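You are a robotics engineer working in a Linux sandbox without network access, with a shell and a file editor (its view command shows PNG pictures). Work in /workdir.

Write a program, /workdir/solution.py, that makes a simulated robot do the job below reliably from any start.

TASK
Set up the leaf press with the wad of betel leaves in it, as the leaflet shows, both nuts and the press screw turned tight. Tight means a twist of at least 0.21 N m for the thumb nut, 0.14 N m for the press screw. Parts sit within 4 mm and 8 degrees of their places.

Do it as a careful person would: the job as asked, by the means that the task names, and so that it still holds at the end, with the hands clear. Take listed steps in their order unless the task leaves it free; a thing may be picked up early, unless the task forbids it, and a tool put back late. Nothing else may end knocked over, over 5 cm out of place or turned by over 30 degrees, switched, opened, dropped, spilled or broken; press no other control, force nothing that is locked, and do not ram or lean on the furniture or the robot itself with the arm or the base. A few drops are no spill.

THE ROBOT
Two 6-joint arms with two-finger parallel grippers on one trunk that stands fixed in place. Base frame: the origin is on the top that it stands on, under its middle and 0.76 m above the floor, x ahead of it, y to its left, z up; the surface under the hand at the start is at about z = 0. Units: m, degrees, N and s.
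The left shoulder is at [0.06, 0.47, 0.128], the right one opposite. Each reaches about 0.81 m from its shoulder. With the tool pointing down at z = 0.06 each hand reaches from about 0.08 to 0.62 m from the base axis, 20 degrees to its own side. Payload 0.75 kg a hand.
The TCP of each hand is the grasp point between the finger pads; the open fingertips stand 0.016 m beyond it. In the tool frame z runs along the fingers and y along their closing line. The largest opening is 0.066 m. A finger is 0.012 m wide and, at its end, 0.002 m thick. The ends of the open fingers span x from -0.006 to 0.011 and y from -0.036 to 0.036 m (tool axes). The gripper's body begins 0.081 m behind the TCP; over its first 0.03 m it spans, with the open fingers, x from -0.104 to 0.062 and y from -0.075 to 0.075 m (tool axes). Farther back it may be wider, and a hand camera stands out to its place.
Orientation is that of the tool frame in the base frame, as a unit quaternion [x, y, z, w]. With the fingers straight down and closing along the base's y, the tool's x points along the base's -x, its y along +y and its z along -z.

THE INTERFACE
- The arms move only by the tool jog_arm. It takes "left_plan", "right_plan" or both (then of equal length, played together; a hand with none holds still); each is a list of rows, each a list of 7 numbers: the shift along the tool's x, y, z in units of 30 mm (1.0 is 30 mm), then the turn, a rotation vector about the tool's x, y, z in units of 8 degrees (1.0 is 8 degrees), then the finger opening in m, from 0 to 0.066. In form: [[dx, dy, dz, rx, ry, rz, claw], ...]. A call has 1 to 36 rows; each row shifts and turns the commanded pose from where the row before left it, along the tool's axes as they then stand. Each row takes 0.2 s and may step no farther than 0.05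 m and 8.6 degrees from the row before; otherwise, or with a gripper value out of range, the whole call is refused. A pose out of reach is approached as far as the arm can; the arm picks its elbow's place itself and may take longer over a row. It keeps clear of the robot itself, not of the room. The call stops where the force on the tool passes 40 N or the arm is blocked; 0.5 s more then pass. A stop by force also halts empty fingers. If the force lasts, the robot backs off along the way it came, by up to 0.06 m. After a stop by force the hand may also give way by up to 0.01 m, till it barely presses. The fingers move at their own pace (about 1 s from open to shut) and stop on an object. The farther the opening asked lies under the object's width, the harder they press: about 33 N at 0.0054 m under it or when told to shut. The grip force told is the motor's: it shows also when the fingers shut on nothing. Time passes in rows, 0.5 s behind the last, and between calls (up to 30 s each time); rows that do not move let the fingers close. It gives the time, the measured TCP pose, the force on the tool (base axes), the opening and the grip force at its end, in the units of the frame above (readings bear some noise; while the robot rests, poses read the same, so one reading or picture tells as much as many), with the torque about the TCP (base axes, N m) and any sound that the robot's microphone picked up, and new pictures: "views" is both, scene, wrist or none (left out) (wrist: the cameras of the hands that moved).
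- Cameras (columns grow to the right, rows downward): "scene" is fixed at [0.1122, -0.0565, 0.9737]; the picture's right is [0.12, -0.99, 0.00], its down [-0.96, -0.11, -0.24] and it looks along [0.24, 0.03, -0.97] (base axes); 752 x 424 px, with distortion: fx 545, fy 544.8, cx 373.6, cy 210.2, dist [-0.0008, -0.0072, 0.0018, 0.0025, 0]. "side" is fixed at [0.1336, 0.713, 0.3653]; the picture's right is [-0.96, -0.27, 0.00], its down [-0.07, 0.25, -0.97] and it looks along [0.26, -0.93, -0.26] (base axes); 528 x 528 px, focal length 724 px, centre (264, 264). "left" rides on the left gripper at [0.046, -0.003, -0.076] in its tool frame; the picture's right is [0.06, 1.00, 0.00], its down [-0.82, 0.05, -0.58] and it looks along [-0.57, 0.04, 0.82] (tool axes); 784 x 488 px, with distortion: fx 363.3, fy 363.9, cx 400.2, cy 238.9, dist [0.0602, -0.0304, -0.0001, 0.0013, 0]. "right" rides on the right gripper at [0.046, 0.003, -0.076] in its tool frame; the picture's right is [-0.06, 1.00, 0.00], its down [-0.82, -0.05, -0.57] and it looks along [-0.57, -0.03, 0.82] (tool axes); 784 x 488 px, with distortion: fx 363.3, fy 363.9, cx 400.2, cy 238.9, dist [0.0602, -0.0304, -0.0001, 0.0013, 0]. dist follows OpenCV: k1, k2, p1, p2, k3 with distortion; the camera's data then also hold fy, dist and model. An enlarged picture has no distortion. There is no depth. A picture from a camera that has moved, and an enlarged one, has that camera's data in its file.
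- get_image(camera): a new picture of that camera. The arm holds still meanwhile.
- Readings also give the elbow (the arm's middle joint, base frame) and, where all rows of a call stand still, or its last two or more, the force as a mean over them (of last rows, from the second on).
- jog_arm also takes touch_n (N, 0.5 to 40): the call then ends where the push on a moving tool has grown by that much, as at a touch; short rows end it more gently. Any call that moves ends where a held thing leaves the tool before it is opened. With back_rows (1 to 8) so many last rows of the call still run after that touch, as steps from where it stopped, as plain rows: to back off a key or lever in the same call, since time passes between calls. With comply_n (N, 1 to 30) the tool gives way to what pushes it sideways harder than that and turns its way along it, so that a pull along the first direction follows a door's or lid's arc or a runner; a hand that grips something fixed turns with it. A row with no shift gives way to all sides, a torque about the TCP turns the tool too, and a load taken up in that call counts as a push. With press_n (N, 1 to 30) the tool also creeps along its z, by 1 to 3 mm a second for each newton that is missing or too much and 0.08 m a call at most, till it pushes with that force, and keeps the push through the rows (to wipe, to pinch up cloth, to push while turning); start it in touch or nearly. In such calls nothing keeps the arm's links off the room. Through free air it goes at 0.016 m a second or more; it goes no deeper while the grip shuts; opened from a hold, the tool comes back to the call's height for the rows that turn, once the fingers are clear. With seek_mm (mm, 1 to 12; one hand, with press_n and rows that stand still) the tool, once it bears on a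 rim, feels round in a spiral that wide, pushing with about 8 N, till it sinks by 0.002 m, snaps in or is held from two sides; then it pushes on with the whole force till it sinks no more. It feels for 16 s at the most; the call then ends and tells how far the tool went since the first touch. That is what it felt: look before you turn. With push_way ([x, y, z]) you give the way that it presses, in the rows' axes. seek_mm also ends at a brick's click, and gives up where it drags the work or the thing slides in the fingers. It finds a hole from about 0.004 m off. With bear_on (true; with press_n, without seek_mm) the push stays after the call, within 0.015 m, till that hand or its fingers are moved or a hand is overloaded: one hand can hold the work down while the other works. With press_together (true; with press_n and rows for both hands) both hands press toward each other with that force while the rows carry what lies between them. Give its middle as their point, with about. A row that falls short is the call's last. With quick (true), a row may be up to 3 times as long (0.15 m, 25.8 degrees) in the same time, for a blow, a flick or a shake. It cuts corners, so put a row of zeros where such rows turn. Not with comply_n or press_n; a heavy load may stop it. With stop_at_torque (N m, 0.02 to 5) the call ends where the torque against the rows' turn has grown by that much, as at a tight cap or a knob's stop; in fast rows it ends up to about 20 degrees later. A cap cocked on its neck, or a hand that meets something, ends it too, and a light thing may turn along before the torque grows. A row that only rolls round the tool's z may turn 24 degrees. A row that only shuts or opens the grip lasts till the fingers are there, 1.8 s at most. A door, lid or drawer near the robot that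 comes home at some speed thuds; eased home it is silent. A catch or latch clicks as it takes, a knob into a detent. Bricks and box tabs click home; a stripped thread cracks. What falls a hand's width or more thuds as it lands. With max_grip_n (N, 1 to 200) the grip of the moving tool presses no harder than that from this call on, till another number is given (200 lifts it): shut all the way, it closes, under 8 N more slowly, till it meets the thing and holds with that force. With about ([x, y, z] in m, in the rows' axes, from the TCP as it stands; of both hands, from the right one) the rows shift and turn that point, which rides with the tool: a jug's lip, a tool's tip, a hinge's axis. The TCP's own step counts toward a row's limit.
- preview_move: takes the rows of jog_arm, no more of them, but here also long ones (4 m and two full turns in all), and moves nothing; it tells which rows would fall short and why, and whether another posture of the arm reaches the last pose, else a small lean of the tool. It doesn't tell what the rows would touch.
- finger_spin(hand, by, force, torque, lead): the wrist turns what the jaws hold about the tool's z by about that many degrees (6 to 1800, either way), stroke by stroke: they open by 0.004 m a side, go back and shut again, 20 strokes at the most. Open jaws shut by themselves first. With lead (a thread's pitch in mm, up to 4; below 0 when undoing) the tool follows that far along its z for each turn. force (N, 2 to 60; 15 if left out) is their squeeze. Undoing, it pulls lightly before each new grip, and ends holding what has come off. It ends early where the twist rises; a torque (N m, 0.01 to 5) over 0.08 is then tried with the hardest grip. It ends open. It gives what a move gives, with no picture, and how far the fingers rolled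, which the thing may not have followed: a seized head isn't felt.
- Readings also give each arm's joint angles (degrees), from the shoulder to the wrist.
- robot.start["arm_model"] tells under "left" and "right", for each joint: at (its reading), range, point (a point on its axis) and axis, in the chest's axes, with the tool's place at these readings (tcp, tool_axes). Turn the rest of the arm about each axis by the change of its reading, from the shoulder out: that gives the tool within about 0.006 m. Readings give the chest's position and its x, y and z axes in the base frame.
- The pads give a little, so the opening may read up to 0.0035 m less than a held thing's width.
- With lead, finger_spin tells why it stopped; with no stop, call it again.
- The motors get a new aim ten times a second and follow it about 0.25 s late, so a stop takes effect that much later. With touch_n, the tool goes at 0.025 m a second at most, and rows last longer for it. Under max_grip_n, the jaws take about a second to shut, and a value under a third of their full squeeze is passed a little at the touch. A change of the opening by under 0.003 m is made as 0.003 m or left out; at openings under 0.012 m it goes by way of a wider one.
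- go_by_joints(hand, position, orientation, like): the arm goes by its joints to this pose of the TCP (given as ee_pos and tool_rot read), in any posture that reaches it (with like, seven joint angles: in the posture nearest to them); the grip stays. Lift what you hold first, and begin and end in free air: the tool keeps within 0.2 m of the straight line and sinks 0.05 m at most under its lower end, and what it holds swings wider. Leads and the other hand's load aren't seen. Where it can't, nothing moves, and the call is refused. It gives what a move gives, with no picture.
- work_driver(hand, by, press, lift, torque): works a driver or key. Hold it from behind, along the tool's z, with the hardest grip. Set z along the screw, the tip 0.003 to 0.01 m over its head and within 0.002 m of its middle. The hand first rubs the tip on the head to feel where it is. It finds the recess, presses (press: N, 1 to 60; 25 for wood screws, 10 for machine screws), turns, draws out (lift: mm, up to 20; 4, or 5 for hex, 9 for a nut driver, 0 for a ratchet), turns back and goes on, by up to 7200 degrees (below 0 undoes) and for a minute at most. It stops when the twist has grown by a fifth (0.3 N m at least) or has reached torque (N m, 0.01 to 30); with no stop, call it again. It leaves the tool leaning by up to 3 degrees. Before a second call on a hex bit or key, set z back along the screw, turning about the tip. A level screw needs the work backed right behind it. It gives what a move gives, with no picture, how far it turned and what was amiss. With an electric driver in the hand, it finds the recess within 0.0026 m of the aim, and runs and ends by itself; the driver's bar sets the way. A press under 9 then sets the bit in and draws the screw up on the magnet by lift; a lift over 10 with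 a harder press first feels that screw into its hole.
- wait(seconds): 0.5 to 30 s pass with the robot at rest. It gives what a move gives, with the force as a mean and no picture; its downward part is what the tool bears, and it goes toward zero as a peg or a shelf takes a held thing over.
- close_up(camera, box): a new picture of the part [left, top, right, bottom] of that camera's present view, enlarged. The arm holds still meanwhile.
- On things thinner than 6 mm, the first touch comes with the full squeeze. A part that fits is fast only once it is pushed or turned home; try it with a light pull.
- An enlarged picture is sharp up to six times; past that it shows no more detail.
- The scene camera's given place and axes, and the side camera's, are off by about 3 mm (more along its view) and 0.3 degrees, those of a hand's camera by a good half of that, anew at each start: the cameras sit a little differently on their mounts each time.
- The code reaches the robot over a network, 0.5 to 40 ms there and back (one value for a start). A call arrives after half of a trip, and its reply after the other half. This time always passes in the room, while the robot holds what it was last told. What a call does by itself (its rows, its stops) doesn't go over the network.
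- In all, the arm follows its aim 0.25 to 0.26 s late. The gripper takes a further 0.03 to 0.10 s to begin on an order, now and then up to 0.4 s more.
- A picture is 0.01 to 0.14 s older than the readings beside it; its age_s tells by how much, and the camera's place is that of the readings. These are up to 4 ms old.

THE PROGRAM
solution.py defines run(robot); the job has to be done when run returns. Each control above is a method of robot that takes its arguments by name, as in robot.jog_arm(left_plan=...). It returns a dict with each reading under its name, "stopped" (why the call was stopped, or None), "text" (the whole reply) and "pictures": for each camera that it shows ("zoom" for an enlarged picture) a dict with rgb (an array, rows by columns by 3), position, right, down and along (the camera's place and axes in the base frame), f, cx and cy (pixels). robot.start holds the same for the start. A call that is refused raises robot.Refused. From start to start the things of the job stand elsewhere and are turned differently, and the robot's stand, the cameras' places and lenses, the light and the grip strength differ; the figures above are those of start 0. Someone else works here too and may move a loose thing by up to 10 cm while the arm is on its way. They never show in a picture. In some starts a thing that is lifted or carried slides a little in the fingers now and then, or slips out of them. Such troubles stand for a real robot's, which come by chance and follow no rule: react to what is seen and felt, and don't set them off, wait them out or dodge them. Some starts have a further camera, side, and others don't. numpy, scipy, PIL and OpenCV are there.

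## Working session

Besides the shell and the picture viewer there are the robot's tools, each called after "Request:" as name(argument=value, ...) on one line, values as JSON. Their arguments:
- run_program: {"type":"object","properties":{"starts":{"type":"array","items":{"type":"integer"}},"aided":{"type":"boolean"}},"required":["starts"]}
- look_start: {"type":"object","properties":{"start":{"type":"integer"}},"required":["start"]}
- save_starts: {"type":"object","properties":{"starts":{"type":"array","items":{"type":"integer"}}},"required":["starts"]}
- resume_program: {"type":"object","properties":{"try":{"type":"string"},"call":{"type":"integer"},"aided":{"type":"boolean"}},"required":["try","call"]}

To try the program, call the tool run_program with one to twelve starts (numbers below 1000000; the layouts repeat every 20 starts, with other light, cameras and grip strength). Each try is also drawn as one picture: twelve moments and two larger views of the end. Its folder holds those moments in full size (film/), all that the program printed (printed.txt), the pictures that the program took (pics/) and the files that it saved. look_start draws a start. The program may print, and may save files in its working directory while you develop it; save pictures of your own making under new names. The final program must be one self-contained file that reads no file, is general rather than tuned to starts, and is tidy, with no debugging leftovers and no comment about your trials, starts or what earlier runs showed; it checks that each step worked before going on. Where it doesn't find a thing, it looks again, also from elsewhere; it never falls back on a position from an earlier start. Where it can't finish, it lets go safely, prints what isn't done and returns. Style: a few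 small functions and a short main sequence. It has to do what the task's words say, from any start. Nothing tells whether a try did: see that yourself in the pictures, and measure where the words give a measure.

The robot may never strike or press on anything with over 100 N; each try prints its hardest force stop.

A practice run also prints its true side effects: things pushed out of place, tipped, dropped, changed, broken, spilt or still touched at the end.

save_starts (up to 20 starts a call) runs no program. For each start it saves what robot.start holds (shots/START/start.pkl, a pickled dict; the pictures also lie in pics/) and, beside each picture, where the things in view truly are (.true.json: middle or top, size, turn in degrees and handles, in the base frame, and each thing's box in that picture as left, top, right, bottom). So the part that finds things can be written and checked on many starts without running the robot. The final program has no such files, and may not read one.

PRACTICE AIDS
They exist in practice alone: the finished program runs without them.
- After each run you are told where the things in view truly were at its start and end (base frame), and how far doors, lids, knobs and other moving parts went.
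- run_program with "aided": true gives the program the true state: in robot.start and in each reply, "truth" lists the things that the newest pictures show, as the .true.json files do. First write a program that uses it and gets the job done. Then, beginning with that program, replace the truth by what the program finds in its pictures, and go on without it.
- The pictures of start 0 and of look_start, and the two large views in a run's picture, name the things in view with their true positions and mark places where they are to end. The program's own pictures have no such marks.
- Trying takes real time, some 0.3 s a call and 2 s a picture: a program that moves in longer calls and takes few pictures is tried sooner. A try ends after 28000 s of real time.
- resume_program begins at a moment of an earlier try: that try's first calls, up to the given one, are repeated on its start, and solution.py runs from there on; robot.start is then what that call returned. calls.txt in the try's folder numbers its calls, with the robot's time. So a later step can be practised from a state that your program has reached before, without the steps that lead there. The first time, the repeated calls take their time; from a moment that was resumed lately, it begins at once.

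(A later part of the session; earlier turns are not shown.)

```bash
cd /workdir && wc -l src/* && cat src/a_cam.py src/b_map.py src/c_kin.py src/d_shape.py src/e_parts.py
```

```text
  108 src/a_cam.py
  114 src/b_map.py
   52 src/c_kin.py
  109 src/d_shape.py
   42 src/e_parts.py
  212 src/f_find.py
   68 src/f_fit.py
   52 src/f_room.py
  240 src/g_arm.py
  167 src/h_plan.py
  210 src/i_bench.py
  260 src/j_job.py
 1634 total
import copy

import numpy as np
import cv2
from scipy.optimize import least_squares
from scipy.spatial.transform import Rotation

UP = np.array([0.0, 0.0, 1.0])
SPINS = np.radians(np.arange(0, 360, 15))


def unit(v):
    v = np.asarray(v, float)
    return v / np.linalg.norm(v, axis=-1, keepdims=True)


def rot(v):
    return cv2.Rodrigues(np.asarray(v, float))[0]


def rotvec(R):
    return Rotation.from_matrix(R).as_rotvec()


def pose(R=None, p=(0, 0, 0)):
    T = np.eye(4)
    T[:3, :3] = np.eye(3) if R is None else R
    T[:3, 3] = p
    return T


def inv(T):
    return pose(T[:3, :3].T, -T[:3, :3].T @ T[:3, 3])


def apply(T, P):
    return np.asarray(P) @ T[:3, :3].T + T[:3, 3]


def nudge(T, x):
    return pose(rot(x[3:6]) @ T[:3, :3], T[:3, 3] + x[:3])


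def near(spot, reach):
    return lambda P: np.linalg.norm(P[..., :2] - spot[:2], axis=-1) < reach


def blur(img, sigma):
    return cv2.GaussianBlur(img, (0, 0), sigma)


def disc(r):
    return cv2.getStructuringElement(cv2.MORPH_ELLIPSE, (2 * r + 1, 2 * r + 1))


def grey_of(rgb):
    """The colour that a grey of middle brightness has in this picture."""
    c = np.log(blur(rgb.astype(np.float32), 1.5)[::4, ::4].reshape(-1, 3) + 8)
    c = c[c[:, 1] > np.percentile(c[:, 1], 35)]
    tint = c - c[:, 1:2]
    middle = np.median(tint, axis=0)
    for width in (0.15, 0.1, 0.07, 0.07):
        middle = np.average(tint, axis=0, weights=np.exp(-0.5 * ((tint - middle) ** 2).sum(axis=1) / width ** 2) + 1e-9)
    return np.exp(middle + np.percentile(c[:, 1], 35))


class View:
    """A picture without distortion, and the camera's pose T."""

    def __init__(self, pic, white=None):
        self.K = np.array([[pic["f"], 0, pic["cx"]], [0, pic.get("fy", pic["f"]), pic["cy"]], [0, 0, 1.0]])
        self.rgb = np.ascontiguousarray(pic["rgb"])
        self.free = np.full(self.rgb.shape[:2], 255, np.uint8)
        if "dist" in pic:
            self.rgb, self.free = (cv2.undistort(a, self.K, np.asarray(pic["dist"], float)) for a in (self.rgb, self.free))
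        self.free = cv2.erode(self.free, disc(3), borderValue=0)
        axes = np.array([pic["right"], pic["down"], pic["along"]], float).T
        self.T = self.told = pose(Rotation.from_matrix(axes).as_matrix(), pic["position"])
        self.white = grey_of(self.rgb) if white is None else white
        self.slopes = self.greens = None

    @property
    def eye(self):
        return self.T[:3, 3]

    def shows(self, point, border=0):
        uv = self.project(point)
        return bool(np.all(uv > border) and np.all(uv < np.array(self.free.shape[::-1]) - border))

    def project(self, P, T=None):
        q = apply(inv(self.T if T is None else T), P)
        return (q[..., :2] / np.maximum(q[..., 2:], 1e-3)) * self.K[[0, 1], [0, 1]] + self.K[:2, 2]

    def cover(self, P, margin, T=None):
        """Takes the convex outline of these points out of the usable part of the picture."""
        hull = cv2.convexHull(np.clip(self.project(P, T), -9000, 9000).astype(np.int32))
        cv2.fillConvexPoly(self.free, hull, 0)
        cv2.polylines(self.free, [hull], True, 0, max(1, int(2 * margin)))

    def ortho(self, img, corner, size, step, z=0.0, T=None):
        Ti = inv(self.T if T is None else T)
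        plane = np.array([[step, 0, corner[0]], [0, step, corner[1]], [0, 0, z], [0, 0, 1]])
        return cv2.warpPerspective(img, self.K @ Ti[:3] @ plane, size, flags=cv2.INTER_LINEAR | cv2.WARP_INVERSE_MAP)


def gap(A, B):
    """Shift and turn that take pose B to pose A."""
    return np.r_[A[:3, 3] - B[:3, 3], rotvec(A[:3, :3] @ B[:3, :3].T)]
def pattern(rgb, ok, fine, wide):
    """Band-passed brightness with even contrast, blind to light, colour cast and what is not ok."""
    w = ok.astype(np.float32)
    g = np.log(rgb.astype(np.float32).mean(axis=2) + 12)
    mean = lambda a, s: blur(a * w, s) / (blur(w, s) + 1e-4)
    band = (mean(g, fine) - mean(g, wide)) * w
    energy = np.sqrt(mean(band * band, 2 * wide))
    return band / (energy + 0.03), energy


def peak(score):
    """Place (column, row) and height of the highest score, between pixels; None if it lies on the border."""
    _, top, _, (u, v) = cv2.minMaxLoc(score)
    if not (0 < u < score.shape[1] - 1 and 0 < v < score.shape[0] - 1):
        return None
    s = score[v - 1:v + 2, u - 1:u + 2].astype(float)
    g = np.array([s[1, 2] - s[1, 0], s[2, 1] - s[0, 1]]) / 2
    xy = (s[2, 2] + s[0, 0] - s[0, 2] - s[2, 0]) / 4
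    H = np.array([[s[1, 0] + s[1, 2] - 2 * top, xy], [xy, s[0, 1] + s[2, 1] - 2 * top]])
    sharp = np.linalg.eigvalsh(-H)
    if sharp[0] < 0.12 * sharp[1] or sharp[1] <= 0:
        return None
    return np.array([u, v]) - np.clip(np.linalg.solve(H, g), -1, 1), top


class Cloth:
    """The table top as the scene camera shows it; a hand camera finds its true pose on this pattern."""
    CORNER, SIZE, STEP = (-0.06, -0.56), (780, 1120), 0.001

    def __init__(self, views, things):
        total, weight = 0, 1e-6
        for view in views:
            w = (cv2.erode(self.flat(view, view.free), disc(1)) == 255) * view.K[0, 0] ** 6
            total, weight = total + self.flat(view, view.rgb) * w[..., None], weight + w
        self.rgb = (total / weight[..., None]).astype(np.uint8)
        self.ok = weight > 1
        bare = copy.copy(views[0])
        bare.free = bare.free.copy()
        for thing in things:
            for piece in thing.shape.pieces:
                bare.cover(apply(thing.T, piece), 2)
        plain, empty = self.plain(), self.flat(bare, bare.free) == 255
        self.dishes = np.argwhere(plain & empty)[:, ::-1] * self.STEP + self.CORNER
        self.ok &= empty & (cv2.dilate(cv2.morphologyEx(plain, cv2.MORPH_CLOSE, disc(20)), disc(10)) == 0)
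        small = cv2.resize(self.rgb, None, fx=0.5, fy=0.5, interpolation=cv2.INTER_AREA)
        self.layers = {1: (pattern(self.rgb, self.ok, 1.0, 4)[0], self.ok),
                       2: (pattern(small, self.ok[::2, ::2], 1.0, 6)[0], self.ok[::2, ::2])}

    def plain(self):
        """Where large things without the pattern lie: boards, plates, the leaflet, the arms."""
        rough = pattern(self.rgb, self.ok, 0.8, 2)[1]
        calm = cv2.morphologyEx((rough < 0.3 * np.median(rough[self.ok])).astype(np.uint8), cv2.MORPH_OPEN, disc(2))
        mask = np.zeros_like(calm)
        for outline in cv2.findContours(calm, cv2.RETR_EXTERNAL, cv2.CHAIN_APPROX_SIMPLE)[0]:
            if cv2.contourArea(outline) > 500:
                cv2.drawContours(mask, [outline], -1, 1, -1)
        return mask

    def flat(self, view, img):
        return view.ortho(img, self.CORNER, self.SIZE, self.STEP)

    def matches(self, view, T, level, half, reach, least):
        """Pairs of a point on the table and the pixel that shows it."""
        ref, ref_ok = self.layers[level]
        step = self.STEP * level
        corner = np.array(self.CORNER) + (level - 1) * self.STEP / 2
        soft = blur(view.rgb, max(0.3, 0.4 * step * view.K[0, 0] / T[2, 3] * 0.8))
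        img = view.ortho(soft, corner, ref.shape[::-1], step, T=T)
        ok = view.ortho(view.free, corner, ref.shape[::-1], step, T=T) == 255
        v, u = np.mgrid[:ref.shape[0], :ref.shape[1]]
        dx, dy = corner[0] + u * step - T[0, 3], corner[1] + v * step - T[1, 3]
        ok &= (np.hypot(dx, dy) < 2.2 * T[2, 3]) & (dx * T[0, 2] + dy * T[1, 2] > T[2, 3] * T[2, 2])
        cur, energy = pattern(img, ok, 1.0, 2 + 2 * level)
        full = cv2.blur((ok & ref_ok if reach < 8 else ok).astype(np.float32), (2 * half + 1,) * 2) > (0.97 if level == 1 else 0.75)
        use = full & (energy > 0.035)
        apart = max(half // 2, int(np.sqrt(use.sum() / 260)))
        m, points, pixels = half + reach, [], []
        for r, c in zip(*np.nonzero(use & (u % apart == 0) & (v % apart == 0))):
            if m <= r < ref.shape[0] - m and m <= c < ref.shape[1] - m:
                found = peak(cv2.matchTemplate(ref[r - m:r + m + 1, c - m:c + m + 1],
                                               cur[r - half:r + half + 1, c - half:c + half + 1], cv2.TM_CCOEFF_NORMED))
                if found and found[1] > least:
                    points.append([*(corner + (found[0] - reach + (c, r)) * step), 0])
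                    pixels.append([*(corner + np.array([c, r]) * step), 0])
        return np.reshape(points, (-1, 3)), view.project(np.reshape(pixels, (-1, 3)), T)

    def turn_to_fit(self, view, guess):
        """Pairs of points and pixels that agree on one turn of the camera, from a guess that may be some degrees off."""
        P, uv = self.matches(view, guess, 2, 10, int(np.clip(120 * guess[2, 3], 16, 32)), 0.45)
        rays = unit(np.c_[(uv - view.K[:2, 2]) / view.K[[0, 1], [0, 1]], np.ones(len(uv))]) @ guess[:3, :3].T
        aims, best = unit(P - guess[:3, 3]), []
        for pair in np.random.default_rng(0).integers(len(P), size=(150, 2)) if len(P) else ():
            if rays[pair[0]] @ rays[pair[1]] < 0.995:
                turn = Rotation.align_vectors(aims[pair], rays[pair])[0]
                agree = np.flatnonzero(np.linalg.norm(turn.apply(rays) - aims, axis=1) < 0.025)
                if len(agree) > len(best) and turn.magnitude() < 0.25:
                    best = agree
        return P[best], uv[best]

    def locate(self, view, guess, rough):
        """The camera's true pose, its covariance and the number of spots that bear it out; None if lost."""
        stages = [(0.002, 2, 8, 6), (0.001, 1, 11, 4)] * rough + [(0.0005, 1, 11, 3), (0.0002, 0, 0, 0)]
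        x, (P, uv) = np.zeros(6), self.turn_to_fit(view, guess) if rough else self.matches(view, guess, 1, 11, 6, 0.6)
        for noise, level, half, reach in stages:
            if len(P) < 6:
                return None
            scale = view.K[0, 0] * noise / np.linalg.norm(P - guess[:3, 3], axis=1)[:, None]
            miss = lambda x: np.r_[((view.project(P, nudge(guess, x)) - uv) / scale).ravel(), x[:3] / 0.012, x[3:] / 0.15]
            result = least_squares(miss, x, loss="cauchy", x_scale=0.01)
            x = result.x
            if level:
                P, uv = self.matches(view, nudge(guess, x), level, half, reach, 0.6)
        good = (np.linalg.norm(result.fun[:-6].reshape(-1, 2), axis=1) < 2.5).sum()
        return (nudge(guess, x), 9 * np.linalg.inv(result.jac.T @ result.jac), good) if good >= 10 else None
def turn_z(a):
    return np.array([[np.cos(a), -np.sin(a), 0], [np.sin(a), np.cos(a), 0], [0, 0, 1]])


def turn_y(a):
    return np.array([[np.cos(a), 0, np.sin(a)], [0, 1, 0], [-np.sin(a), 0, np.cos(a)]])


def spun(T, angle):
    return T @ pose(turn_z(angle))


def lifted(T, height):
    return pose(T[:3, :3], T[:3, 3] + UP * height)


def backed(T, distance):
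    return T @ pose(p=(0, 0, -distance))


class Linkage:
    """The arm's kinematics in radians, with the elbow up and the wrist bent one way.
    errors: of the six joints' zeros, of the shoulder's place and tilt, and of the hand's place on the wrist."""
    UPPER, FORE, HAND = np.array([0.0595, 0, 0.3]), 0.3, 0.1997
    KINK = np.arctan2(UPPER[0], UPPER[2])
    LIMITS = np.radians([[-170, -100, 14, -165, 12, -168], [170, 68, 170, 165, 123, 168]])

    def __init__(self, shoulder, errors=np.zeros(14)):
        self.shoulder, self.errors = shoulder, errors
        self.base = pose(rot([*errors[9:11], 0]), shoulder + errors[6:9])
        self.hand = errors[11:] + UP * self.HAND

    def forward(self, q):
        q = q + self.errors[:6]
        waist = turn_z(q[0])
        fore = waist @ turn_y(q[1] + q[2]) @ turn_z(q[3])
        R = fore @ turn_y(q[4]) @ turn_z(q[5])
        return self.base @ pose(R, waist @ turn_y(q[1]) @ self.UPPER + fore[:, 2] * self.FORE + R @ self.hand)

    def solve(self, T):
        """Joint angles for this pose; where it is too far, those of the stretched arm."""
        T = inv(self.base) @ T
        w, upper = T[:3, 3] - T[:3, :3] @ self.hand, np.linalg.norm(self.UPPER)
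        bend = np.arccos(min(1, max(-1, (w @ w - upper ** 2 - self.FORE ** 2) / (2 * upper * self.FORE))))
        lean = np.arctan2(np.hypot(*w[:2]), w[2]) - np.arctan2(self.FORE * np.sin(bend), upper + self.FORE * np.cos(bend))
        q = [np.arctan2(w[1], w[0]), lean - self.KINK, bend + self.KINK]
        M = (turn_z(q[0]) @ turn_y(q[1] + q[2])).T @ T[:3, :3]
        return np.array(q + [np.arctan2(M[1, 2], M[0, 2]), np.arctan2(np.hypot(*M[:2, 2]), M[2, 2]), np.arctan2(M[2, 1], -M[2, 0])]) - self.errors[:6]

    def spare(self, q):
        """How far each joint is from its nearer limit."""
        return np.minimum(q - self.LIMITS[0], self.LIMITS[1] - q)
class Shape:
    """Turned pieces (x of the axis, outline of (radius, z) points) and boxes (lowest corner, highest corner), in mm.
    From the height lobed on, a piece has six lobes. Of a soft shape only the outline shows."""

    def __init__(self, turned, boxes=(), lobed=np.inf, soft=False):
        self.lobed, self.soft = lobed / 1000, soft
        self.turned = [(x / 1000, np.array(outline, float) / 1000) for x, outline in turned]
        self.boxes = np.array(boxes, float).reshape(-1, 2, 3) / 1000
        self.tables = []
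        for _, outline in self.turned:
            table = np.zeros((1200, 200), np.uint8)
            cv2.fillPoly(table, [np.round((outline + (0, 0.1)) * 4000).astype(np.int32)], 1)
            self.tables.append(cv2.erode(table, disc(1)) > 0)
        self.skin, self.pieces = np.vstack(self.surfaces(0.001)), self.surfaces(0.006)
        self.points = np.vstack(self.pieces)
        self.middle = UP * self.points[:, 2].max() / 2

    def swell(self, angle, z):
        return 1 + 0.072 * np.cos(6 * angle) * (z >= self.lobed)

    def ring(self, x, r, z, angles):
        r = r * self.swell(angles, z)
        return np.c_[x + r * np.cos(angles), r * np.sin(angles), z + 0 * angles]

    def surfaces(self, spacing):
        """Points all over each piece."""
        pieces = []
        for x, outline in self.turned:
            a = np.linspace(0, 2 * np.pi, 8 + int(2 * np.pi * outline[:, 0].max() / spacing))
            steps = np.vstack([outline[:1]] + [between(p, q, spacing) for p, q in zip(outline, outline[1:])])
            pieces.append(np.vstack([self.ring(x, r, z, a) for r, z in steps]))
        return pieces + [frustum((*lo[:2], *hi[:2], lo[2]), (*lo[:2], *hi[:2], hi[2]), spacing) for lo, hi in self.boxes]

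    def inside(self, P):
        row = np.clip((P[..., 2] + 0.1) * 4000 + 0.5, 0, 1199).astype(int)
        hit = np.zeros(P.shape[:-1], bool)
        for (x, _), table in zip(self.turned, self.tables):
            r = np.hypot(P[..., 0] - x, P[..., 1])
            if self.lobed < np.inf:
                r /= self.swell(np.arctan2(P[..., 1], P[..., 0]), P[..., 2])
            hit |= table[row, np.minimum(r * 4000 + 0.5, 199).astype(int)]
        for lo, hi in self.boxes:
            hit |= ((P > lo + 3e-4) & (P < hi - 3e-4)).all(axis=-1)
        return hit

    def hides(self, P, eye, reach=0.09):
        steps = 0.0008 + reach * np.linspace(0, 1, 48) ** 1.6
        return self.inside(P[:, None] + unit(eye - P)[:, None] * steps[:, None]).any(axis=1)

    def facing(self, x, low, high, angles, eye):
        """Above zero where the band between two points of an outline faces the eye."""
        at, on = (self.ring(x, *(low + high) / 2, angles + step) for step in (0, 0.001))
        return (np.cross(on - at, self.ring(x, *high, angles) - at) * (eye - at)).sum(axis=1)

    def edges(self, eye, spacing):
        """Points on the edges and outlines that the eye sees, and their tangents."""
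        points, tangents, lines = [], [], []
        for x, outline in self.turned:
            for i in np.flatnonzero(outline[:, 0] > 0):
                a = np.linspace(0, 2 * np.pi, max(12, int(2 * np.pi * outline[i, 0] / spacing)), endpoint=False)
                if self.soft:
                    a = a[self.facing(x, *outline[i - 1:i + 1], a, eye) * self.facing(x, *outline[i:i + 2], a, eye) < 0]
                points.append(self.ring(x, *outline[i], a))
                tangents.append(unit(self.ring(x, *outline[i], a + 0.001) - points[-1]))
            for low, high in zip(outline, outline[1:]):
                if high[1] - low[1] > 0.003 and low[0] > 0:
                    a = np.linspace(0, 2 * np.pi, 49)
                    f = self.facing(x, low, high, a, eye)
                    i = np.flatnonzero(f[:-1] * f[1:] < 0)
                    a = a[i] + a[1] * f[i] / (f[i] - f[i + 1])
                    lines += zip(self.ring(x, *low, a), self.ring(x, *high, a))
        for (x0, y0, z0), (x1, y1, z1) in self.boxes:
            ring = [(x1, y1), (x0, y1), (x0, y0), (x1, y0), (x1, y1)]
            for a, b in zip(ring, ring[1:]):
                lines += [[(*a, z0), (*b, z0)], [(*a, z1), (*b, z1)], [(*a, z0), (*a, z1)]]
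        for a, b in np.array(lines):
            n = max(1, int(np.linalg.norm(b - a) / spacing))
            points.append(a + (b - a) * ((np.arange(n) + 0.5) / n)[:, None])
            tangents.append(np.tile(unit(b - a), (n, 1)))
        points, tangents = np.vstack(points), np.vstack(tangents)
        seen = ~self.hides(points, eye)
        return points[seen], tangents[seen]


class Detail:
    """The edges of a shape close around one point of it."""
    lobed = np.inf

    def __init__(self, shape, middle):
        self.shape, self.middle = shape, middle

    def edges(self, eye, spacing):
        points, tangents = self.shape.edges(eye, spacing / 2)
        close = np.linalg.norm(points - self.middle, axis=1) < 0.016
        return points[close], tangents[close]


def between(a, b, spacing):
    a, b = np.asarray(a, float), np.asarray(b, float)
    return np.linspace(a, b, 2 + int(np.abs(b - a).max() / spacing))


def frustum(first, last, spacing):
    """Points on the body between two level rectangles, each given as (x0, y0, x1, y1, z)."""
    points, layers = [], between(first, last, spacing)
    for i, (x0, y0, x1, y1, z) in enumerate(layers):
        grid = np.stack(np.meshgrid(between(x0, x1, spacing), between(y0, y1, spacing), z), axis=-1)[:, :, 0]
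        points += [grid.reshape(-1, 3)] if i in (0, len(layers) - 1) else [grid[0], grid[-1], grid[:, 0], grid[:, -1]]
    return np.vstack(points)
POST_X = 62.0
BOARD = ((-160, -52.5, 0), (160, 52.5, 8))
POST = [(0, 14), (7.2, 14), (7.2, 118), (4, 118), (4, 141.7), (2.8, 143), (0, 143)]
SHAPES = {
    "blue board": Shape([], [BOARD]),
    "teal board": Shape([(75, [(13, 8), (13, 34), (6.5, 34)])], [BOARD] + [((x - 4, -48, 8), (x + 4, -8, 18)) for x in (-30, -110)]),
    "frame": Shape([(0, [(34, 14), (34, 19.8), (30.7, 19.8), (30.4, 14)]), (POST_X, POST), (-POST_X, POST)], [((-85, -48, 0.5), (85, 48, 13.2))]),
    "beaker": Shape([(0, [(0, 0), (27.5, 0), (29, 1.5), (29, 52), (27.3, 51.2), (27.3, 2), (0, 2)])]),
    "basket": Shape([(0, [(0, 0), (22, 0), (24.3, 3), (24.3, 30), (31, 30), (31, 33), (24.3, 33), (24.3, 49), (22.1, 47), (22.1, 2), (0, 2)])]),
    "wad": Shape([(0, [(0, 0), (14.6, 0), (15.6, 4), (15.6, 12), (14.8, 17.7), (0, 17.7)])], soft=True),
    "piston": Shape([(0, [(0, 0), (19, 0), (20.4, 1), (20.4, 8.8), (8, 12), (8, 44.3), (0, 44.3)])]),
    "crossbar": Shape([(0, [(12, 11), (12, 14), (7.6, 14)]), (POST_X, [(4.8, 11)]), (-POST_X, [(4.8, 11)])], [((-80, -15, 0), (80, 15, 11))]),
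    "nut": Shape([(0, [(4.2, 0), (8, 0), (8, 5.8), (13.65, 5.8), (13.02, 14), (4.2, 14)])]),
    "screw": Shape([(0, [(0, 0), (4, 0), (5.8, 3.5), (5.8, 24), (11, 24), (11, 28), (6, 28), (6, 46), (17.6, 46), (20.35, 49), (20.35, 59),
                         (17.6, 62), (0, 62)])], lobed=46),
}


class Fingers:
    """The outlines of the two finger ends in the tool frame."""
    LINES = np.array([[(7.5, 0, 16.9), (-0.7, 0, 16.9)], [(-1.7, 0, 16.9), (-16.7, 4.1, -25)], [(8.5, 4.2, 14), (14.6, 15.8, -15)]]) / 1000
    WEDGE = np.array([(-1.7, 0, 17), (8.5, 0, 17), (8.5, 3, 17), (-21, 5, -36), (19, 5, -36), (19, 24, -36), (-21, 24, -36)]) / 1000
    ROOT = np.array([(x, y, z) for x in (-22, 30) for y in (5, 26) for z in (-42, -66)]) / 1000
    lobed, middle = np.inf, np.zeros(3)

    def __init__(self, opening):
        self.both = lambda P: [(P + (0, opening / 2, 0)) * (1, side, 1) for side in (1, -1)]

    def edges(self, eye, spacing):
        lines = np.vstack(self.both(self.LINES))
        a, b = np.repeat(lines, 14, axis=0).transpose(1, 0, 2)
        return a + (b - a) * np.tile(np.linspace(0.1, 1, 14), len(lines))[:, None], unit(b - a)


FINGER = np.vstack([frustum((-3, 0, 9.5, 3, 17), (-21, 5, 19, 24, -36), 4), frustum((-21, 5, 19, 24, -36), (-22, 5, 30, 26, -75), 8)]) / 1000
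BODY = np.vstack([frustum((x0, -y, x1, y, z0), (x0, -y, x1, y, z1), 9) for x0, x1, y, z0, z1 in
                  ((-25, 25, 75, -75, -112), (25, 64, 14, -74, -102), (-106, -25, 35, -105, -145), (-38, 38, 42, -112, -240))]) / 1000


def hand_points(opening):
    finger = FINGER + (0, opening / 2, 0)
    return np.vstack([finger, finger * (1, -1, 1), BODY])
```

```bash
cd /workdir && cat src/f_find.py src/f_fit.py src/f_room.py
```

```text
def above(x, low, high):
    return np.clip((x - low) / (high - low), 0, 1)


def colour_share(rgb, white, colour):
    """How well each pixel has the named colour, from 0 to 1."""
    c = np.log((rgb.astype(np.float32) + 8) / white.astype(np.float32))
    red, blue, light = c[..., 0] - c[..., 1], c[..., 2] - c[..., 1], c.mean(axis=-1)
    plain = lambda: above(np.hypot(red, blue), 0.35, 0.18)
    return {
        "blue": lambda: above(blue, 0.08, 0.18) * above(blue - red, 0.25, 0.4),
        "teal": lambda: above(red, -0.15, -0.28) * above(abs(blue), 0.25, 0.15),
        "red": lambda: above(red, 0.15, 0.35) * above(red + 2 * blue, -0.4, -0.1),
        "green": lambda: above(red, -0.05, -0.15) * above(blue, -0.08, -0.2),
        "brass": lambda: np.maximum(above(blue, -0.12, -0.3) * above(abs(red - 0.1), 0.35, 0.22), 0.8 * above(rgb[..., :2].min(axis=-1), 225, 245)),
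        "white": lambda: plain() * above(light, -0.2, 0.3),
        "black": lambda: above(np.hypot(red, blue), 0.45, 0.25) * above(light, -0.25, -0.7),
        "steel": plain,
    }[colour]()


def greens(view):
    """The same view, showing only how green each pixel is."""
    if view.greens is None:
        c = np.log((blur(view.rgb.astype(np.float32), 0.7) + 8) / view.white)
        share = above(c[..., 0] - c[..., 1], 0.05, -0.05) * above(c[..., 2] - c[..., 1], 0.06, -0.1)
        view.greens = copy.copy(view)
        view.greens.rgb, view.greens.slopes = np.dstack([share * 120 + 60] * 3).astype(np.uint8), None
    return view.greens


# kind: the radius of the circle that it shows from above and the height of that, the tilts it may stand at, the angles it may have fallen by,
# and its colours, each between two heights on it
LOOKS = {
    "frame": (0, 0.007, (0,), (), [("red", 0, 0.0135)]),
    "crossbar": (0, 0.016, (0, 30, -30, 55, -55, 90, -90, 180), (90, 180), [("red", 0, 0.0111)]),
    "basket": (0.0232, 0.049, (17,), (76, 180), [("steel", 0, 1)]),
    "beaker": (0.0282, 0.052, (13,), (90, 180), [("steel", 0, 1)]),
    "piston": (0.0204, 0.0088, (17,), (109,), [("white", 0, 1)]),
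    "wad": (0.0153, 0.0177, (), (90,), [("green", 0, 1)]),
    "screw": (0.019, 0.016, (), (90, 71, 180), [("black", 0.046, 0.061), ("steel", 0, 0.045)]),
    "nut": (0.0133, 0.014, (15, 45), (90, 180), [("brass", 0, 1)]),
}
AREA = (0.04, -0.47), (560, 900), 0.001
ON_TABLE = np.array([0.01, 0.01, 1e-4, 1e-4, 1e-4, 0.1])
LOOSE = np.array([0.01, 0.01, 0.005, 0.2, 0.2, 0.2])


def mosaic(views, z, area=AREA):
    """The pictures laid on the level plane at height z, the sharpest on top; and where they show it."""
    total, weight = 0, 1e-9
    for view in views:
        w = (cv2.erode(view.ortho(view.free, *area, z), disc(1)) == 255) * np.float32(view.K[0, 0] / 500) ** 6
        total, weight = total + view.ortho(view.rgb, *area, z) * w[..., None], weight + w
    return (total / weight[..., None]).astype(np.uint8), weight > 1e-6


def changes(view, before):
    """Tells of points whether the two pictures of the fixed camera differ there."""
    change = np.log((blur(view.rgb, 1) + 15.0) / (blur(before.rgb, 1) + 15.0))
    mask = (blur(abs(change - np.median(change, axis=(0, 1))).max(axis=2), 1.5) > 0.17).astype(np.uint8)
    mask = cv2.morphologyEx(mask, cv2.MORPH_CLOSE, disc(3))
    return lambda P: sample(mask, view.project(P)) > 0


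def find_board(kind, views):
    rgb, _ = mosaic(views, 0.008)
    mask = cv2.morphologyEx((colour_share(blur(rgb, 1), views[0].white, kind.split()[0]) > 0.5).astype(np.uint8), cv2.MORPH_OPEN, disc(5))
    outlines = cv2.findContours(cv2.morphologyEx(mask, cv2.MORPH_CLOSE, disc(25)), cv2.RETR_EXTERNAL, cv2.CHAIN_APPROX_SIMPLE)[0]
    if not outlines:
        return None
    corners = cv2.boxPoints(cv2.minAreaRect(max(outlines, key=cv2.contourArea))) * AREA[2] + AREA[0]
    along = max(corners[1] - corners[0], corners[2] - corners[1], key=np.linalg.norm)
    short = max(0, 0.32 - np.linalg.norm(along)) / 2
    tries = [pose(turn_z(np.arctan2(along[1], along[0]) + half), (*(corners.mean(axis=0) + unit(along) * shift), 0))
             for half in (0, np.pi) for shift in (-short, short)]
    T, found, _ = max((fit(SHAPES[kind], T, views, ON_TABLE, (0.004, 0.002, 0.001)) for T in tries), key=lambda result: result[1])
    return T if found > 0.2 else None


class Level:
    """The pictures on one level plane, to search it for flat figures where that is allowed."""
    V, U = np.mgrid[-110:111, -110:111] * AREA[2]

    def __init__(self, views, z, allowed):
        v, u = np.mgrid[:AREA[1][1], :AREA[1][0]]
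        P = np.dstack([u * AREA[2] + AREA[0][0], v * AREA[2] + AREA[0][1], u * 0 + z])
        rgb, ok = mosaic(views, z)
        use = ok & allowed(P)
        x, y, w, h = cv2.boundingRect(cv2.dilate(use.astype(np.uint8), np.ones(self.U.shape, np.uint8)) if use.any() else u.astype(np.uint8))
        self.P, self.use, ok, img = (a[y:y + h, x:x + w] for a in (P, use, ok, blur(rgb.astype(np.float32), 1)))
        gx, gy = (cv2.Scharr(img, cv2.CV_32F, *way) / (32 * (blur(img.mean(axis=2), 3)[..., None] + 25)) for way in ((1, 0), (0, 1)))
        xx, yy, xy = ((a * b).sum(axis=2) for a, b in ((gx, gx), (gy, gy), (gx, gy)))
        scale = cv2.erode(ok.astype(np.uint8), disc(4)) / (xx + yy + 0.05 ** 2)
        self.grain, self.colour = ((xx - yy) * scale, 2 * xy * scale), lambda name: colour_share(img, views[0].white, name) * ok

    @staticmethod
    def mean(img, where, factor=1):
        return cv2.filter2D(img.astype(np.float32), -1, (where * factor / where.sum()).astype(np.float32))

    def edge(self, where, normal):
        return self.mean(self.grain[0], where, np.cos(2 * normal)) + self.mean(self.grain[1], where, np.sin(2 * normal))

    def circle(self, radius, colour):
        r, share = np.hypot(self.U, self.V), self.colour(colour)
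        score = self.edge(np.exp(-0.5 * ((r - radius) / 0.0015) ** 2), np.arctan2(self.V, self.U))
        return score + 0.5 * self.mean(share, r < radius) - 0.2 * self.mean(share, abs(r - radius - 0.008) < 0.004)

    def turned(self, yaw):
        return self.U * np.cos(yaw) + self.V * np.sin(yaw), abs(self.V * np.cos(yaw) - self.U * np.sin(yaw))

    def slabs(self, kind, count):
        """For each of the spots where a red rectangle of its size lies, the poses that the frame or the crossbar may have there."""
        red, yaws, half = self.colour("red"), np.radians(np.arange(0, 180, 5)), SHAPES[kind].boxes[0, 1]
        outside = [np.maximum(abs(along) - half[0], across - half[1]) for along, across in map(self.turned, yaws)]
        scores = np.array([self.mean(red, (by < 0) & (by > -0.02)) - 0.7 * self.mean(red, abs(by - 0.006) < 0.005) for by in outside])
        for at in self.peaks(scores.max(axis=0), count):
            turns = [turn_z(yaws[scores[:, at[0], at[1]].argmax()]) @ rot([np.radians(roll), 0, 0]) for roll in LOOKS[kind][2]]
            yield [pose(R, self.P[at] - R @ (x, y, half[2] / 2) - UP * half[2] / 2) for R in turns for x in (0, 0.006, -0.006) for y in (0, 0.004, -0.004)]

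    def lying_screw(self, yaw, black, steel):
        along, across = self.turned(yaw)
        knob, shaft = (abs(along) < 0.007) & (across < 0.018), (abs(along + 0.033) < 0.02)
        sides = shaft * np.exp(-0.5 * ((across - 0.0058) / 0.001) ** 2)
        ends = (across < 0.018) * np.exp(-0.5 * ((abs(along) - 0.008) / 0.002) ** 2)
        return (self.edge(sides, yaw + np.pi / 2) + 0.4 * self.edge(ends, yaw) + 0.5 * self.mean(black, knob)
                + self.mean(steel, shaft & (across < 0.005)) * 0.5 - 0.3 * self.mean(steel, shaft & (abs(across - 0.012) < 0.004)))

    def screws(self, count):
        """For each of the blackest spots, the poses that a screw with its knob there may have: lying, and on its head."""
        yaws, black, steel = np.radians(np.arange(0, 360, 10)), self.colour("black"), self.colour("steel")
        scores = np.array([self.lying_screw(yaw, black, steel) for yaw in yaws])
        for at in self.peaks(blur(black * self.use, 7), count):
            around = near(self.P[at], 0.018)(self.P)
            spots, best = self.P[around][scores[:, around].argmax(axis=1)], scores[:, around].max(axis=1)
            tops = np.argsort(-best * (best >= np.maximum(np.roll(best, 1), np.roll(best, -1))))[:3]
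            turns = [(spots[i], turn_z(yaws[i] + a) @ turn_y(b)) for i in tops for a in (0, 0.2, -0.2) for b in np.radians([90, 71])]
            yield [pose(R, spot - R[:, 2] * back + UP * rise) for spot, R in turns for back, rise in ((0.054, 0.007), (0.05, 0.004), (0.058, 0))]
            yield [pose(turn_y(np.pi), self.P[at] + (x, y, 0.044)) for x in np.linspace(-0.012, 0.012, 5) for y in np.linspace(-0.012, 0.012, 5)]

    def peaks(self, score, count):
        rows, columns = np.nonzero((score == cv2.dilate(score, disc(7))) & self.use)
        best = np.argsort(-score[rows, columns])[:count]
        return list(zip(rows[best], columns[best]))


def resting(kind, angle, yaw, point):
    """The part tipped by angle and turned by yaw, with its middle over the point and its underside at the point's height."""
    R = turn_z(yaw) @ rot(np.radians(angle) * np.eye(3)[int(kind != "crossbar")])
    return pose(R, point - np.r_[(R @ SHAPES[kind].middle)[:2], (SHAPES[kind].points @ R[2]).min()])


def fallen_poses(kind, eye, point):
    """The poses that the part may have fallen into, with its middle in line with the point as the eye sees it."""
    poses = [resting(kind, angle, yaw, UP * 0.004) for angle in LOOKS[kind][3] for yaw in SPINS[:1 if angle == 180 and kind != "crossbar" else None]]
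    ray, middles = point - eye, [apply(T, SHAPES[kind].middle) for T in poses]
    return [pose(T[:3, :3], T[:3, 3] - m + point + ray * (m - point)[2] / ray[2]) for T, m in zip(poses, middles)]


def guesses(kind, views, allowed, count, fallen=False):
    """For each of the likeliest spots in these pictures from one eye, the poses that the part may have there."""
    radius, height, tilts, _, ((colour, _, _), *_) = LOOKS[kind]
    level = Level(views, height + 0.006, allowed)
    if colour == "red":
        return list(level.slabs(kind, count))
    if colour == "black":
        return list(level.screws(count))
    turns = [np.eye(3)] + [rot(np.radians(a) * turn_z(b)[0]) for a in tilts for b in np.arange(6) * np.pi / 3]
    found = [[pose(R, level.P[at] - R[:, 2] * height) for R in turns] for at in level.peaks(level.circle(radius, colour), count)]
    if fallen:
        blobs = blur((level.colour(colour) + (colour == "steel")) * level.use, 400 * radius)
        found += [fallen_poses(kind, views[0].eye, level.P[at]) for at in level.peaks(blobs, 2 * count)]
    return found


def coloured(kind, T, views, others=()):
    """The share of the part's visible surface that has its colours."""
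    shape, shares = SHAPES[kind], []
    for colour, low, high in LOOKS[kind][-1]:
        P = shape.points[(shape.points[:, 2] >= low) & (shape.points[:, 2] <= high)]
        P = P[np.linspace(0, len(P) - 1, 120).astype(int)]
        for view in views:
            Q = apply(T, P[~shape.hides(P, apply(inv(T), view.eye))])
            if len(Q) and view.shows(T[:3, 3], -100):
                seen = sample(view.free, view.project(Q)[None])[0] == 255
                for other, place in others:
                    seen &= ~other.hides(apply(inv(place), Q), apply(inv(place), view.eye), 0.16)
                shares += list(colour_share(sample(view.rgb, view.project(Q)[None])[0], view.white, colour)[seen])
    return np.mean(shares) if shares else 0


def refit(kind, T, views, spread, widths, others=()):
    """The part's pose near T, a score for how well it fits the pictures, and the share of it that is in sight.
    The wad's soft outline tells nothing of its tilt."""
    shown = views
    if kind == "wad":
        shown, spread = views + [greens(view) for view in views], spread * (1, 1, 0.3, 0.003, 0.003, 1)
    turns = (0, -0.35, 0.35) if kind == "screw" and widths[0] > 0.002 else (0,)
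    T, found, sight = max((fit(SHAPES[kind], spun(T, turn), shown, spread, widths, others) for turn in turns), key=lambda result: result[1])
    return T, found * min(1, 0.5 + sight) * (0.35 + 0.65 * coloured(kind, T, views, others) if kind in LOOKS else 1), sight


def best_fit(kind, tries, views, others=(), spread=None):
    """Of these guesses, the pose that fits the pictures best, its score, and the share of it that is in sight."""
    spread = (ON_TABLE if kind == "frame" or "board" in kind else LOOSE) if spread is None else spread
    fine = np.clip(min(0.8 * np.linalg.norm(view.eye - tries[0][:3, 3]) / view.K[0, 0] for view in views), 0.0003, 0.001)
    if len(tries) > 15:
        tries = sorted(tries, key=lambda T: -refit(kind, T, views[:1], spread, (0.003,), others)[1])[:10]
    for widths, count in (((0.003, 0.0015), 4), ((0.0015, 0.0008, fine, fine), 1)):
        results = sorted((refit(kind, T, views, spread, widths, others) for T in tries), key=lambda result: -result[1])
        tries = [T for T, _, _ in results[:count]]
    return results[0]
def sample(img, uv):
    uv = uv.astype(np.float32)
    return cv2.remap(img, uv[..., 0], uv[..., 1], cv2.INTER_LINEAR)


def slopes(view):
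    if view.slopes is None:
        img = blur(view.rgb.astype(np.float32), 0.8)
        level = blur(img.mean(axis=2), 3)[..., None] + 25
        view.slopes = [cv2.Scharr(img, cv2.CV_32F, *way) / (32 * level) for way in ((1, 0), (0, 1))]
    return view.slopes


def edge_marks(view, shape, T, width, others):
    """Per model edge point: how it moves across the edge with the pose, and the picture's edges near it."""
    eye = view.eye
    pixel = np.linalg.norm(T[:3, 3] - eye) / view.K[0, 0]
    P, tangent = shape.edges(apply(inv(T), eye), max(3 * pixel, 0.0015, width / 2))
    P, tangent = apply(T, P), tangent @ T[:3, :3].T
    uv = view.project(P)
    keep = sample(view.free, uv[None])[0] == 255
    for other, place in others:
        keep &= ~other.hides(apply(inv(place), P), apply(inv(place), eye), 0.16)
    if keep.sum() < 6:
        return None
    P, tangent, uv = P[keep], tangent[keep], uv[keep]
    along = unit(view.project(P + 1e-4 * tangent) - uv + 1e-12)
    normal = along[:, ::-1] * (1, -1)
    G = np.stack([((view.project(P + 1e-5 * e) - uv) * normal).sum(axis=1) * 1e5 for e in np.eye(3)], axis=1)
    sigma = max(width / pixel, 0.9)
    t = np.arange(-np.ceil(2.5 * sigma) - 1, np.ceil(2.5 * sigma) + 2)
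    spots = uv[:, None] + normal[:, None] * t[:, None]
    gx, gy = (sum(sample(g, spots + k * along[:, None]) for k in (-1.2, 0, 1.2)) / 3 for g in slopes(view))
    across, aside = (np.linalg.norm(gx * n[:, None, :1] + gy * n[:, None, 1:], axis=2) for n in (normal, along))
    a, b, c = across[:, :-2], across[:, 1:-1], across[:, 2:]
    strength = b ** 2 / (b ** 2 + 6 * aside[:, 1:-1] ** 2 + 0.045 ** 2) * ((b >= a) & (b > c))
    strength *= sample(view.free, spots[:, 1:-1]) == 255
    offset = t[1:-1] + np.clip(0.5 * (c - a) / (2 * b - a - c + 1e-9), -0.5, 0.5)
    return np.c_[G, np.cross(P - T[:3, 3], G)], offset, strength, sigma, keep.mean(), uv


def fit(shape, T, views, spread, widths=(0.002, 0.001, 0.0005, 0.0003), others=(), about=None):
    """Lays the shape's edges on the pictures' edges. spread: how far each of the six pose values may be off; lobes turn freely.
    Gives the pose, the share of the edges that were found, and the share that was in sight."""
    about, binds = T if about is None else about, np.eye(6)
    if shape.lobed < np.inf:
        binds[3:, 3:] -= 0.95 * np.outer(T[:3, 2], T[:3, 2])
    stiff = binds @ np.diag(1 / np.square(spread)) @ binds
    found = sight = 0.0
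    views = [view for view in views if view.shows(apply(T, shape.middle), -0.3 * view.free.shape[0])]
    for width in widths:
        marks = [m for m in (edge_marks(view, shape, T, width, others) for view in views) if m]
        if not marks:
            return T, 0.0, 0.0
        x, away = np.zeros(6), gap(T, about)
        for _ in range(5):
            H, g, hits = stiff.copy(), -stiff @ (away + x), []
            for J, offset, strength, sigma, *_ in marks:
                miss = offset - (J @ x)[:, None]
                w = strength * np.exp(-0.5 * (miss / sigma) ** 2)
                weight = 1 / (w.sum(axis=1) + 0.15) / (2.5 * sigma) ** 2
                H += J.T @ (J * (w.sum(axis=1) * weight)[:, None])
                g += J.T @ ((w * miss).sum(axis=1) * weight)
                hits.append(w.max(axis=1))
            x += np.linalg.solve(H, g)
        T = nudge(T, x)
        found, sight = np.concatenate(hits).mean(), max(m[4] for m in marks)
    return T, found, sight
class Room:
    """How high things stand over each spot of the table, to keep the hand clear of them."""
    CORNER, SIZE, STEP = np.array([-0.2, -0.78]), (640, 1040), 0.0015
    MARGINS = (1, 2, 4, 8)

    def __init__(self, things, dishes):
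        x, y = self.CORNER[:, None, None] + np.mgrid[:self.SIZE[0], :self.SIZE[1]] * self.STEP
        self.height = np.where((np.hypot(x, y) < 0.05) | ((x < 0) & (abs(y) < 0.05)), 1, 0).astype(np.float32)
        boards = np.vstack([thing.points for thing in things if "board" in thing.kind])
        self.far = boards[:, 0].max()
        self.height = np.maximum(self.height, np.clip((x - self.far - 0.015) * 1.5, 0, 0.28)).astype(np.float32)
        self.sides = boards[:, 1].min() - 0.015, boards[:, 1].max() + 0.015
        np.maximum.at(self.height, self.cells(dishes[(dishes[:, 1] < self.sides[0]) | (dishes[:, 1] > self.sides[1])]), 0.03)
        for thing in things:
            P = apply(thing.T, thing.shape.skin)
            np.maximum.at(self.height, self.cells(P), P[:, 2].astype(np.float32))
        self.wider = np.stack([cv2.dilate(self.height, disc(r)) for r in self.MARGINS], axis=-1)

    def cells(self, P):
        return tuple(np.clip(((P[:, :2] - self.CORNER) / self.STEP + 0.5).astype(int), 0, np.array(self.SIZE) - 1).T)

    def clearance(self, P, above=0.001):
        """How many of the sideways margins these points keep."""
        return int((self.wider[self.cells(P)] + above < P[:, 2:]).all(axis=0).sum())

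    def risk(self, P):
        """What it costs to pass with these points."""
        room = (P[:, 2:] - self.wider[self.cells(P)]).min(axis=0)
        return (10, 1, 0.2, 0.03, 0)[(room > (-0.002, 0.002, 0.008, 0.02)).sum()] + 3 * self.trespass(P)

    def ground(self, P):
        """The lowest and the highest of what lies under these points and close around them."""
        around = np.vstack([P + (x, y, 0) for x in (-0.004, 0.004) for y in (-0.004, 0.004)])
        heights = self.height[self.cells(around)]
        return heights.min(), heights.max()

    def bears(self, P, slack):
        """Whether a thing with these points rests on something, neither in the air nor inside something else."""
        sunk = self.height[self.cells(P)] - P[:, 2]
        return sunk.max() > -slack and (sunk > slack).mean() < 0.25

    def between_boards(self, P):
        return (P[..., 1] > self.sides[0] - 0.02) & (P[..., 1] < self.sides[1] + 0.02) & (P[..., 0] < self.far + 0.02)

    def trespass(self, P):
        """How far the points reach, low down, past the boards' outer edges, where the other dishes stand."""
        y = P[P[:, 2] < 0.055, 1]
        return max(0, self.sides[0] - y.min(), y.max() - self.sides[1]) if len(y) else 0

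    def in_sight(self, eye, point):
        P = between(point + unit(eye - point) * 0.012, eye, 0.003)
        return self.clearance(P) > 1
```

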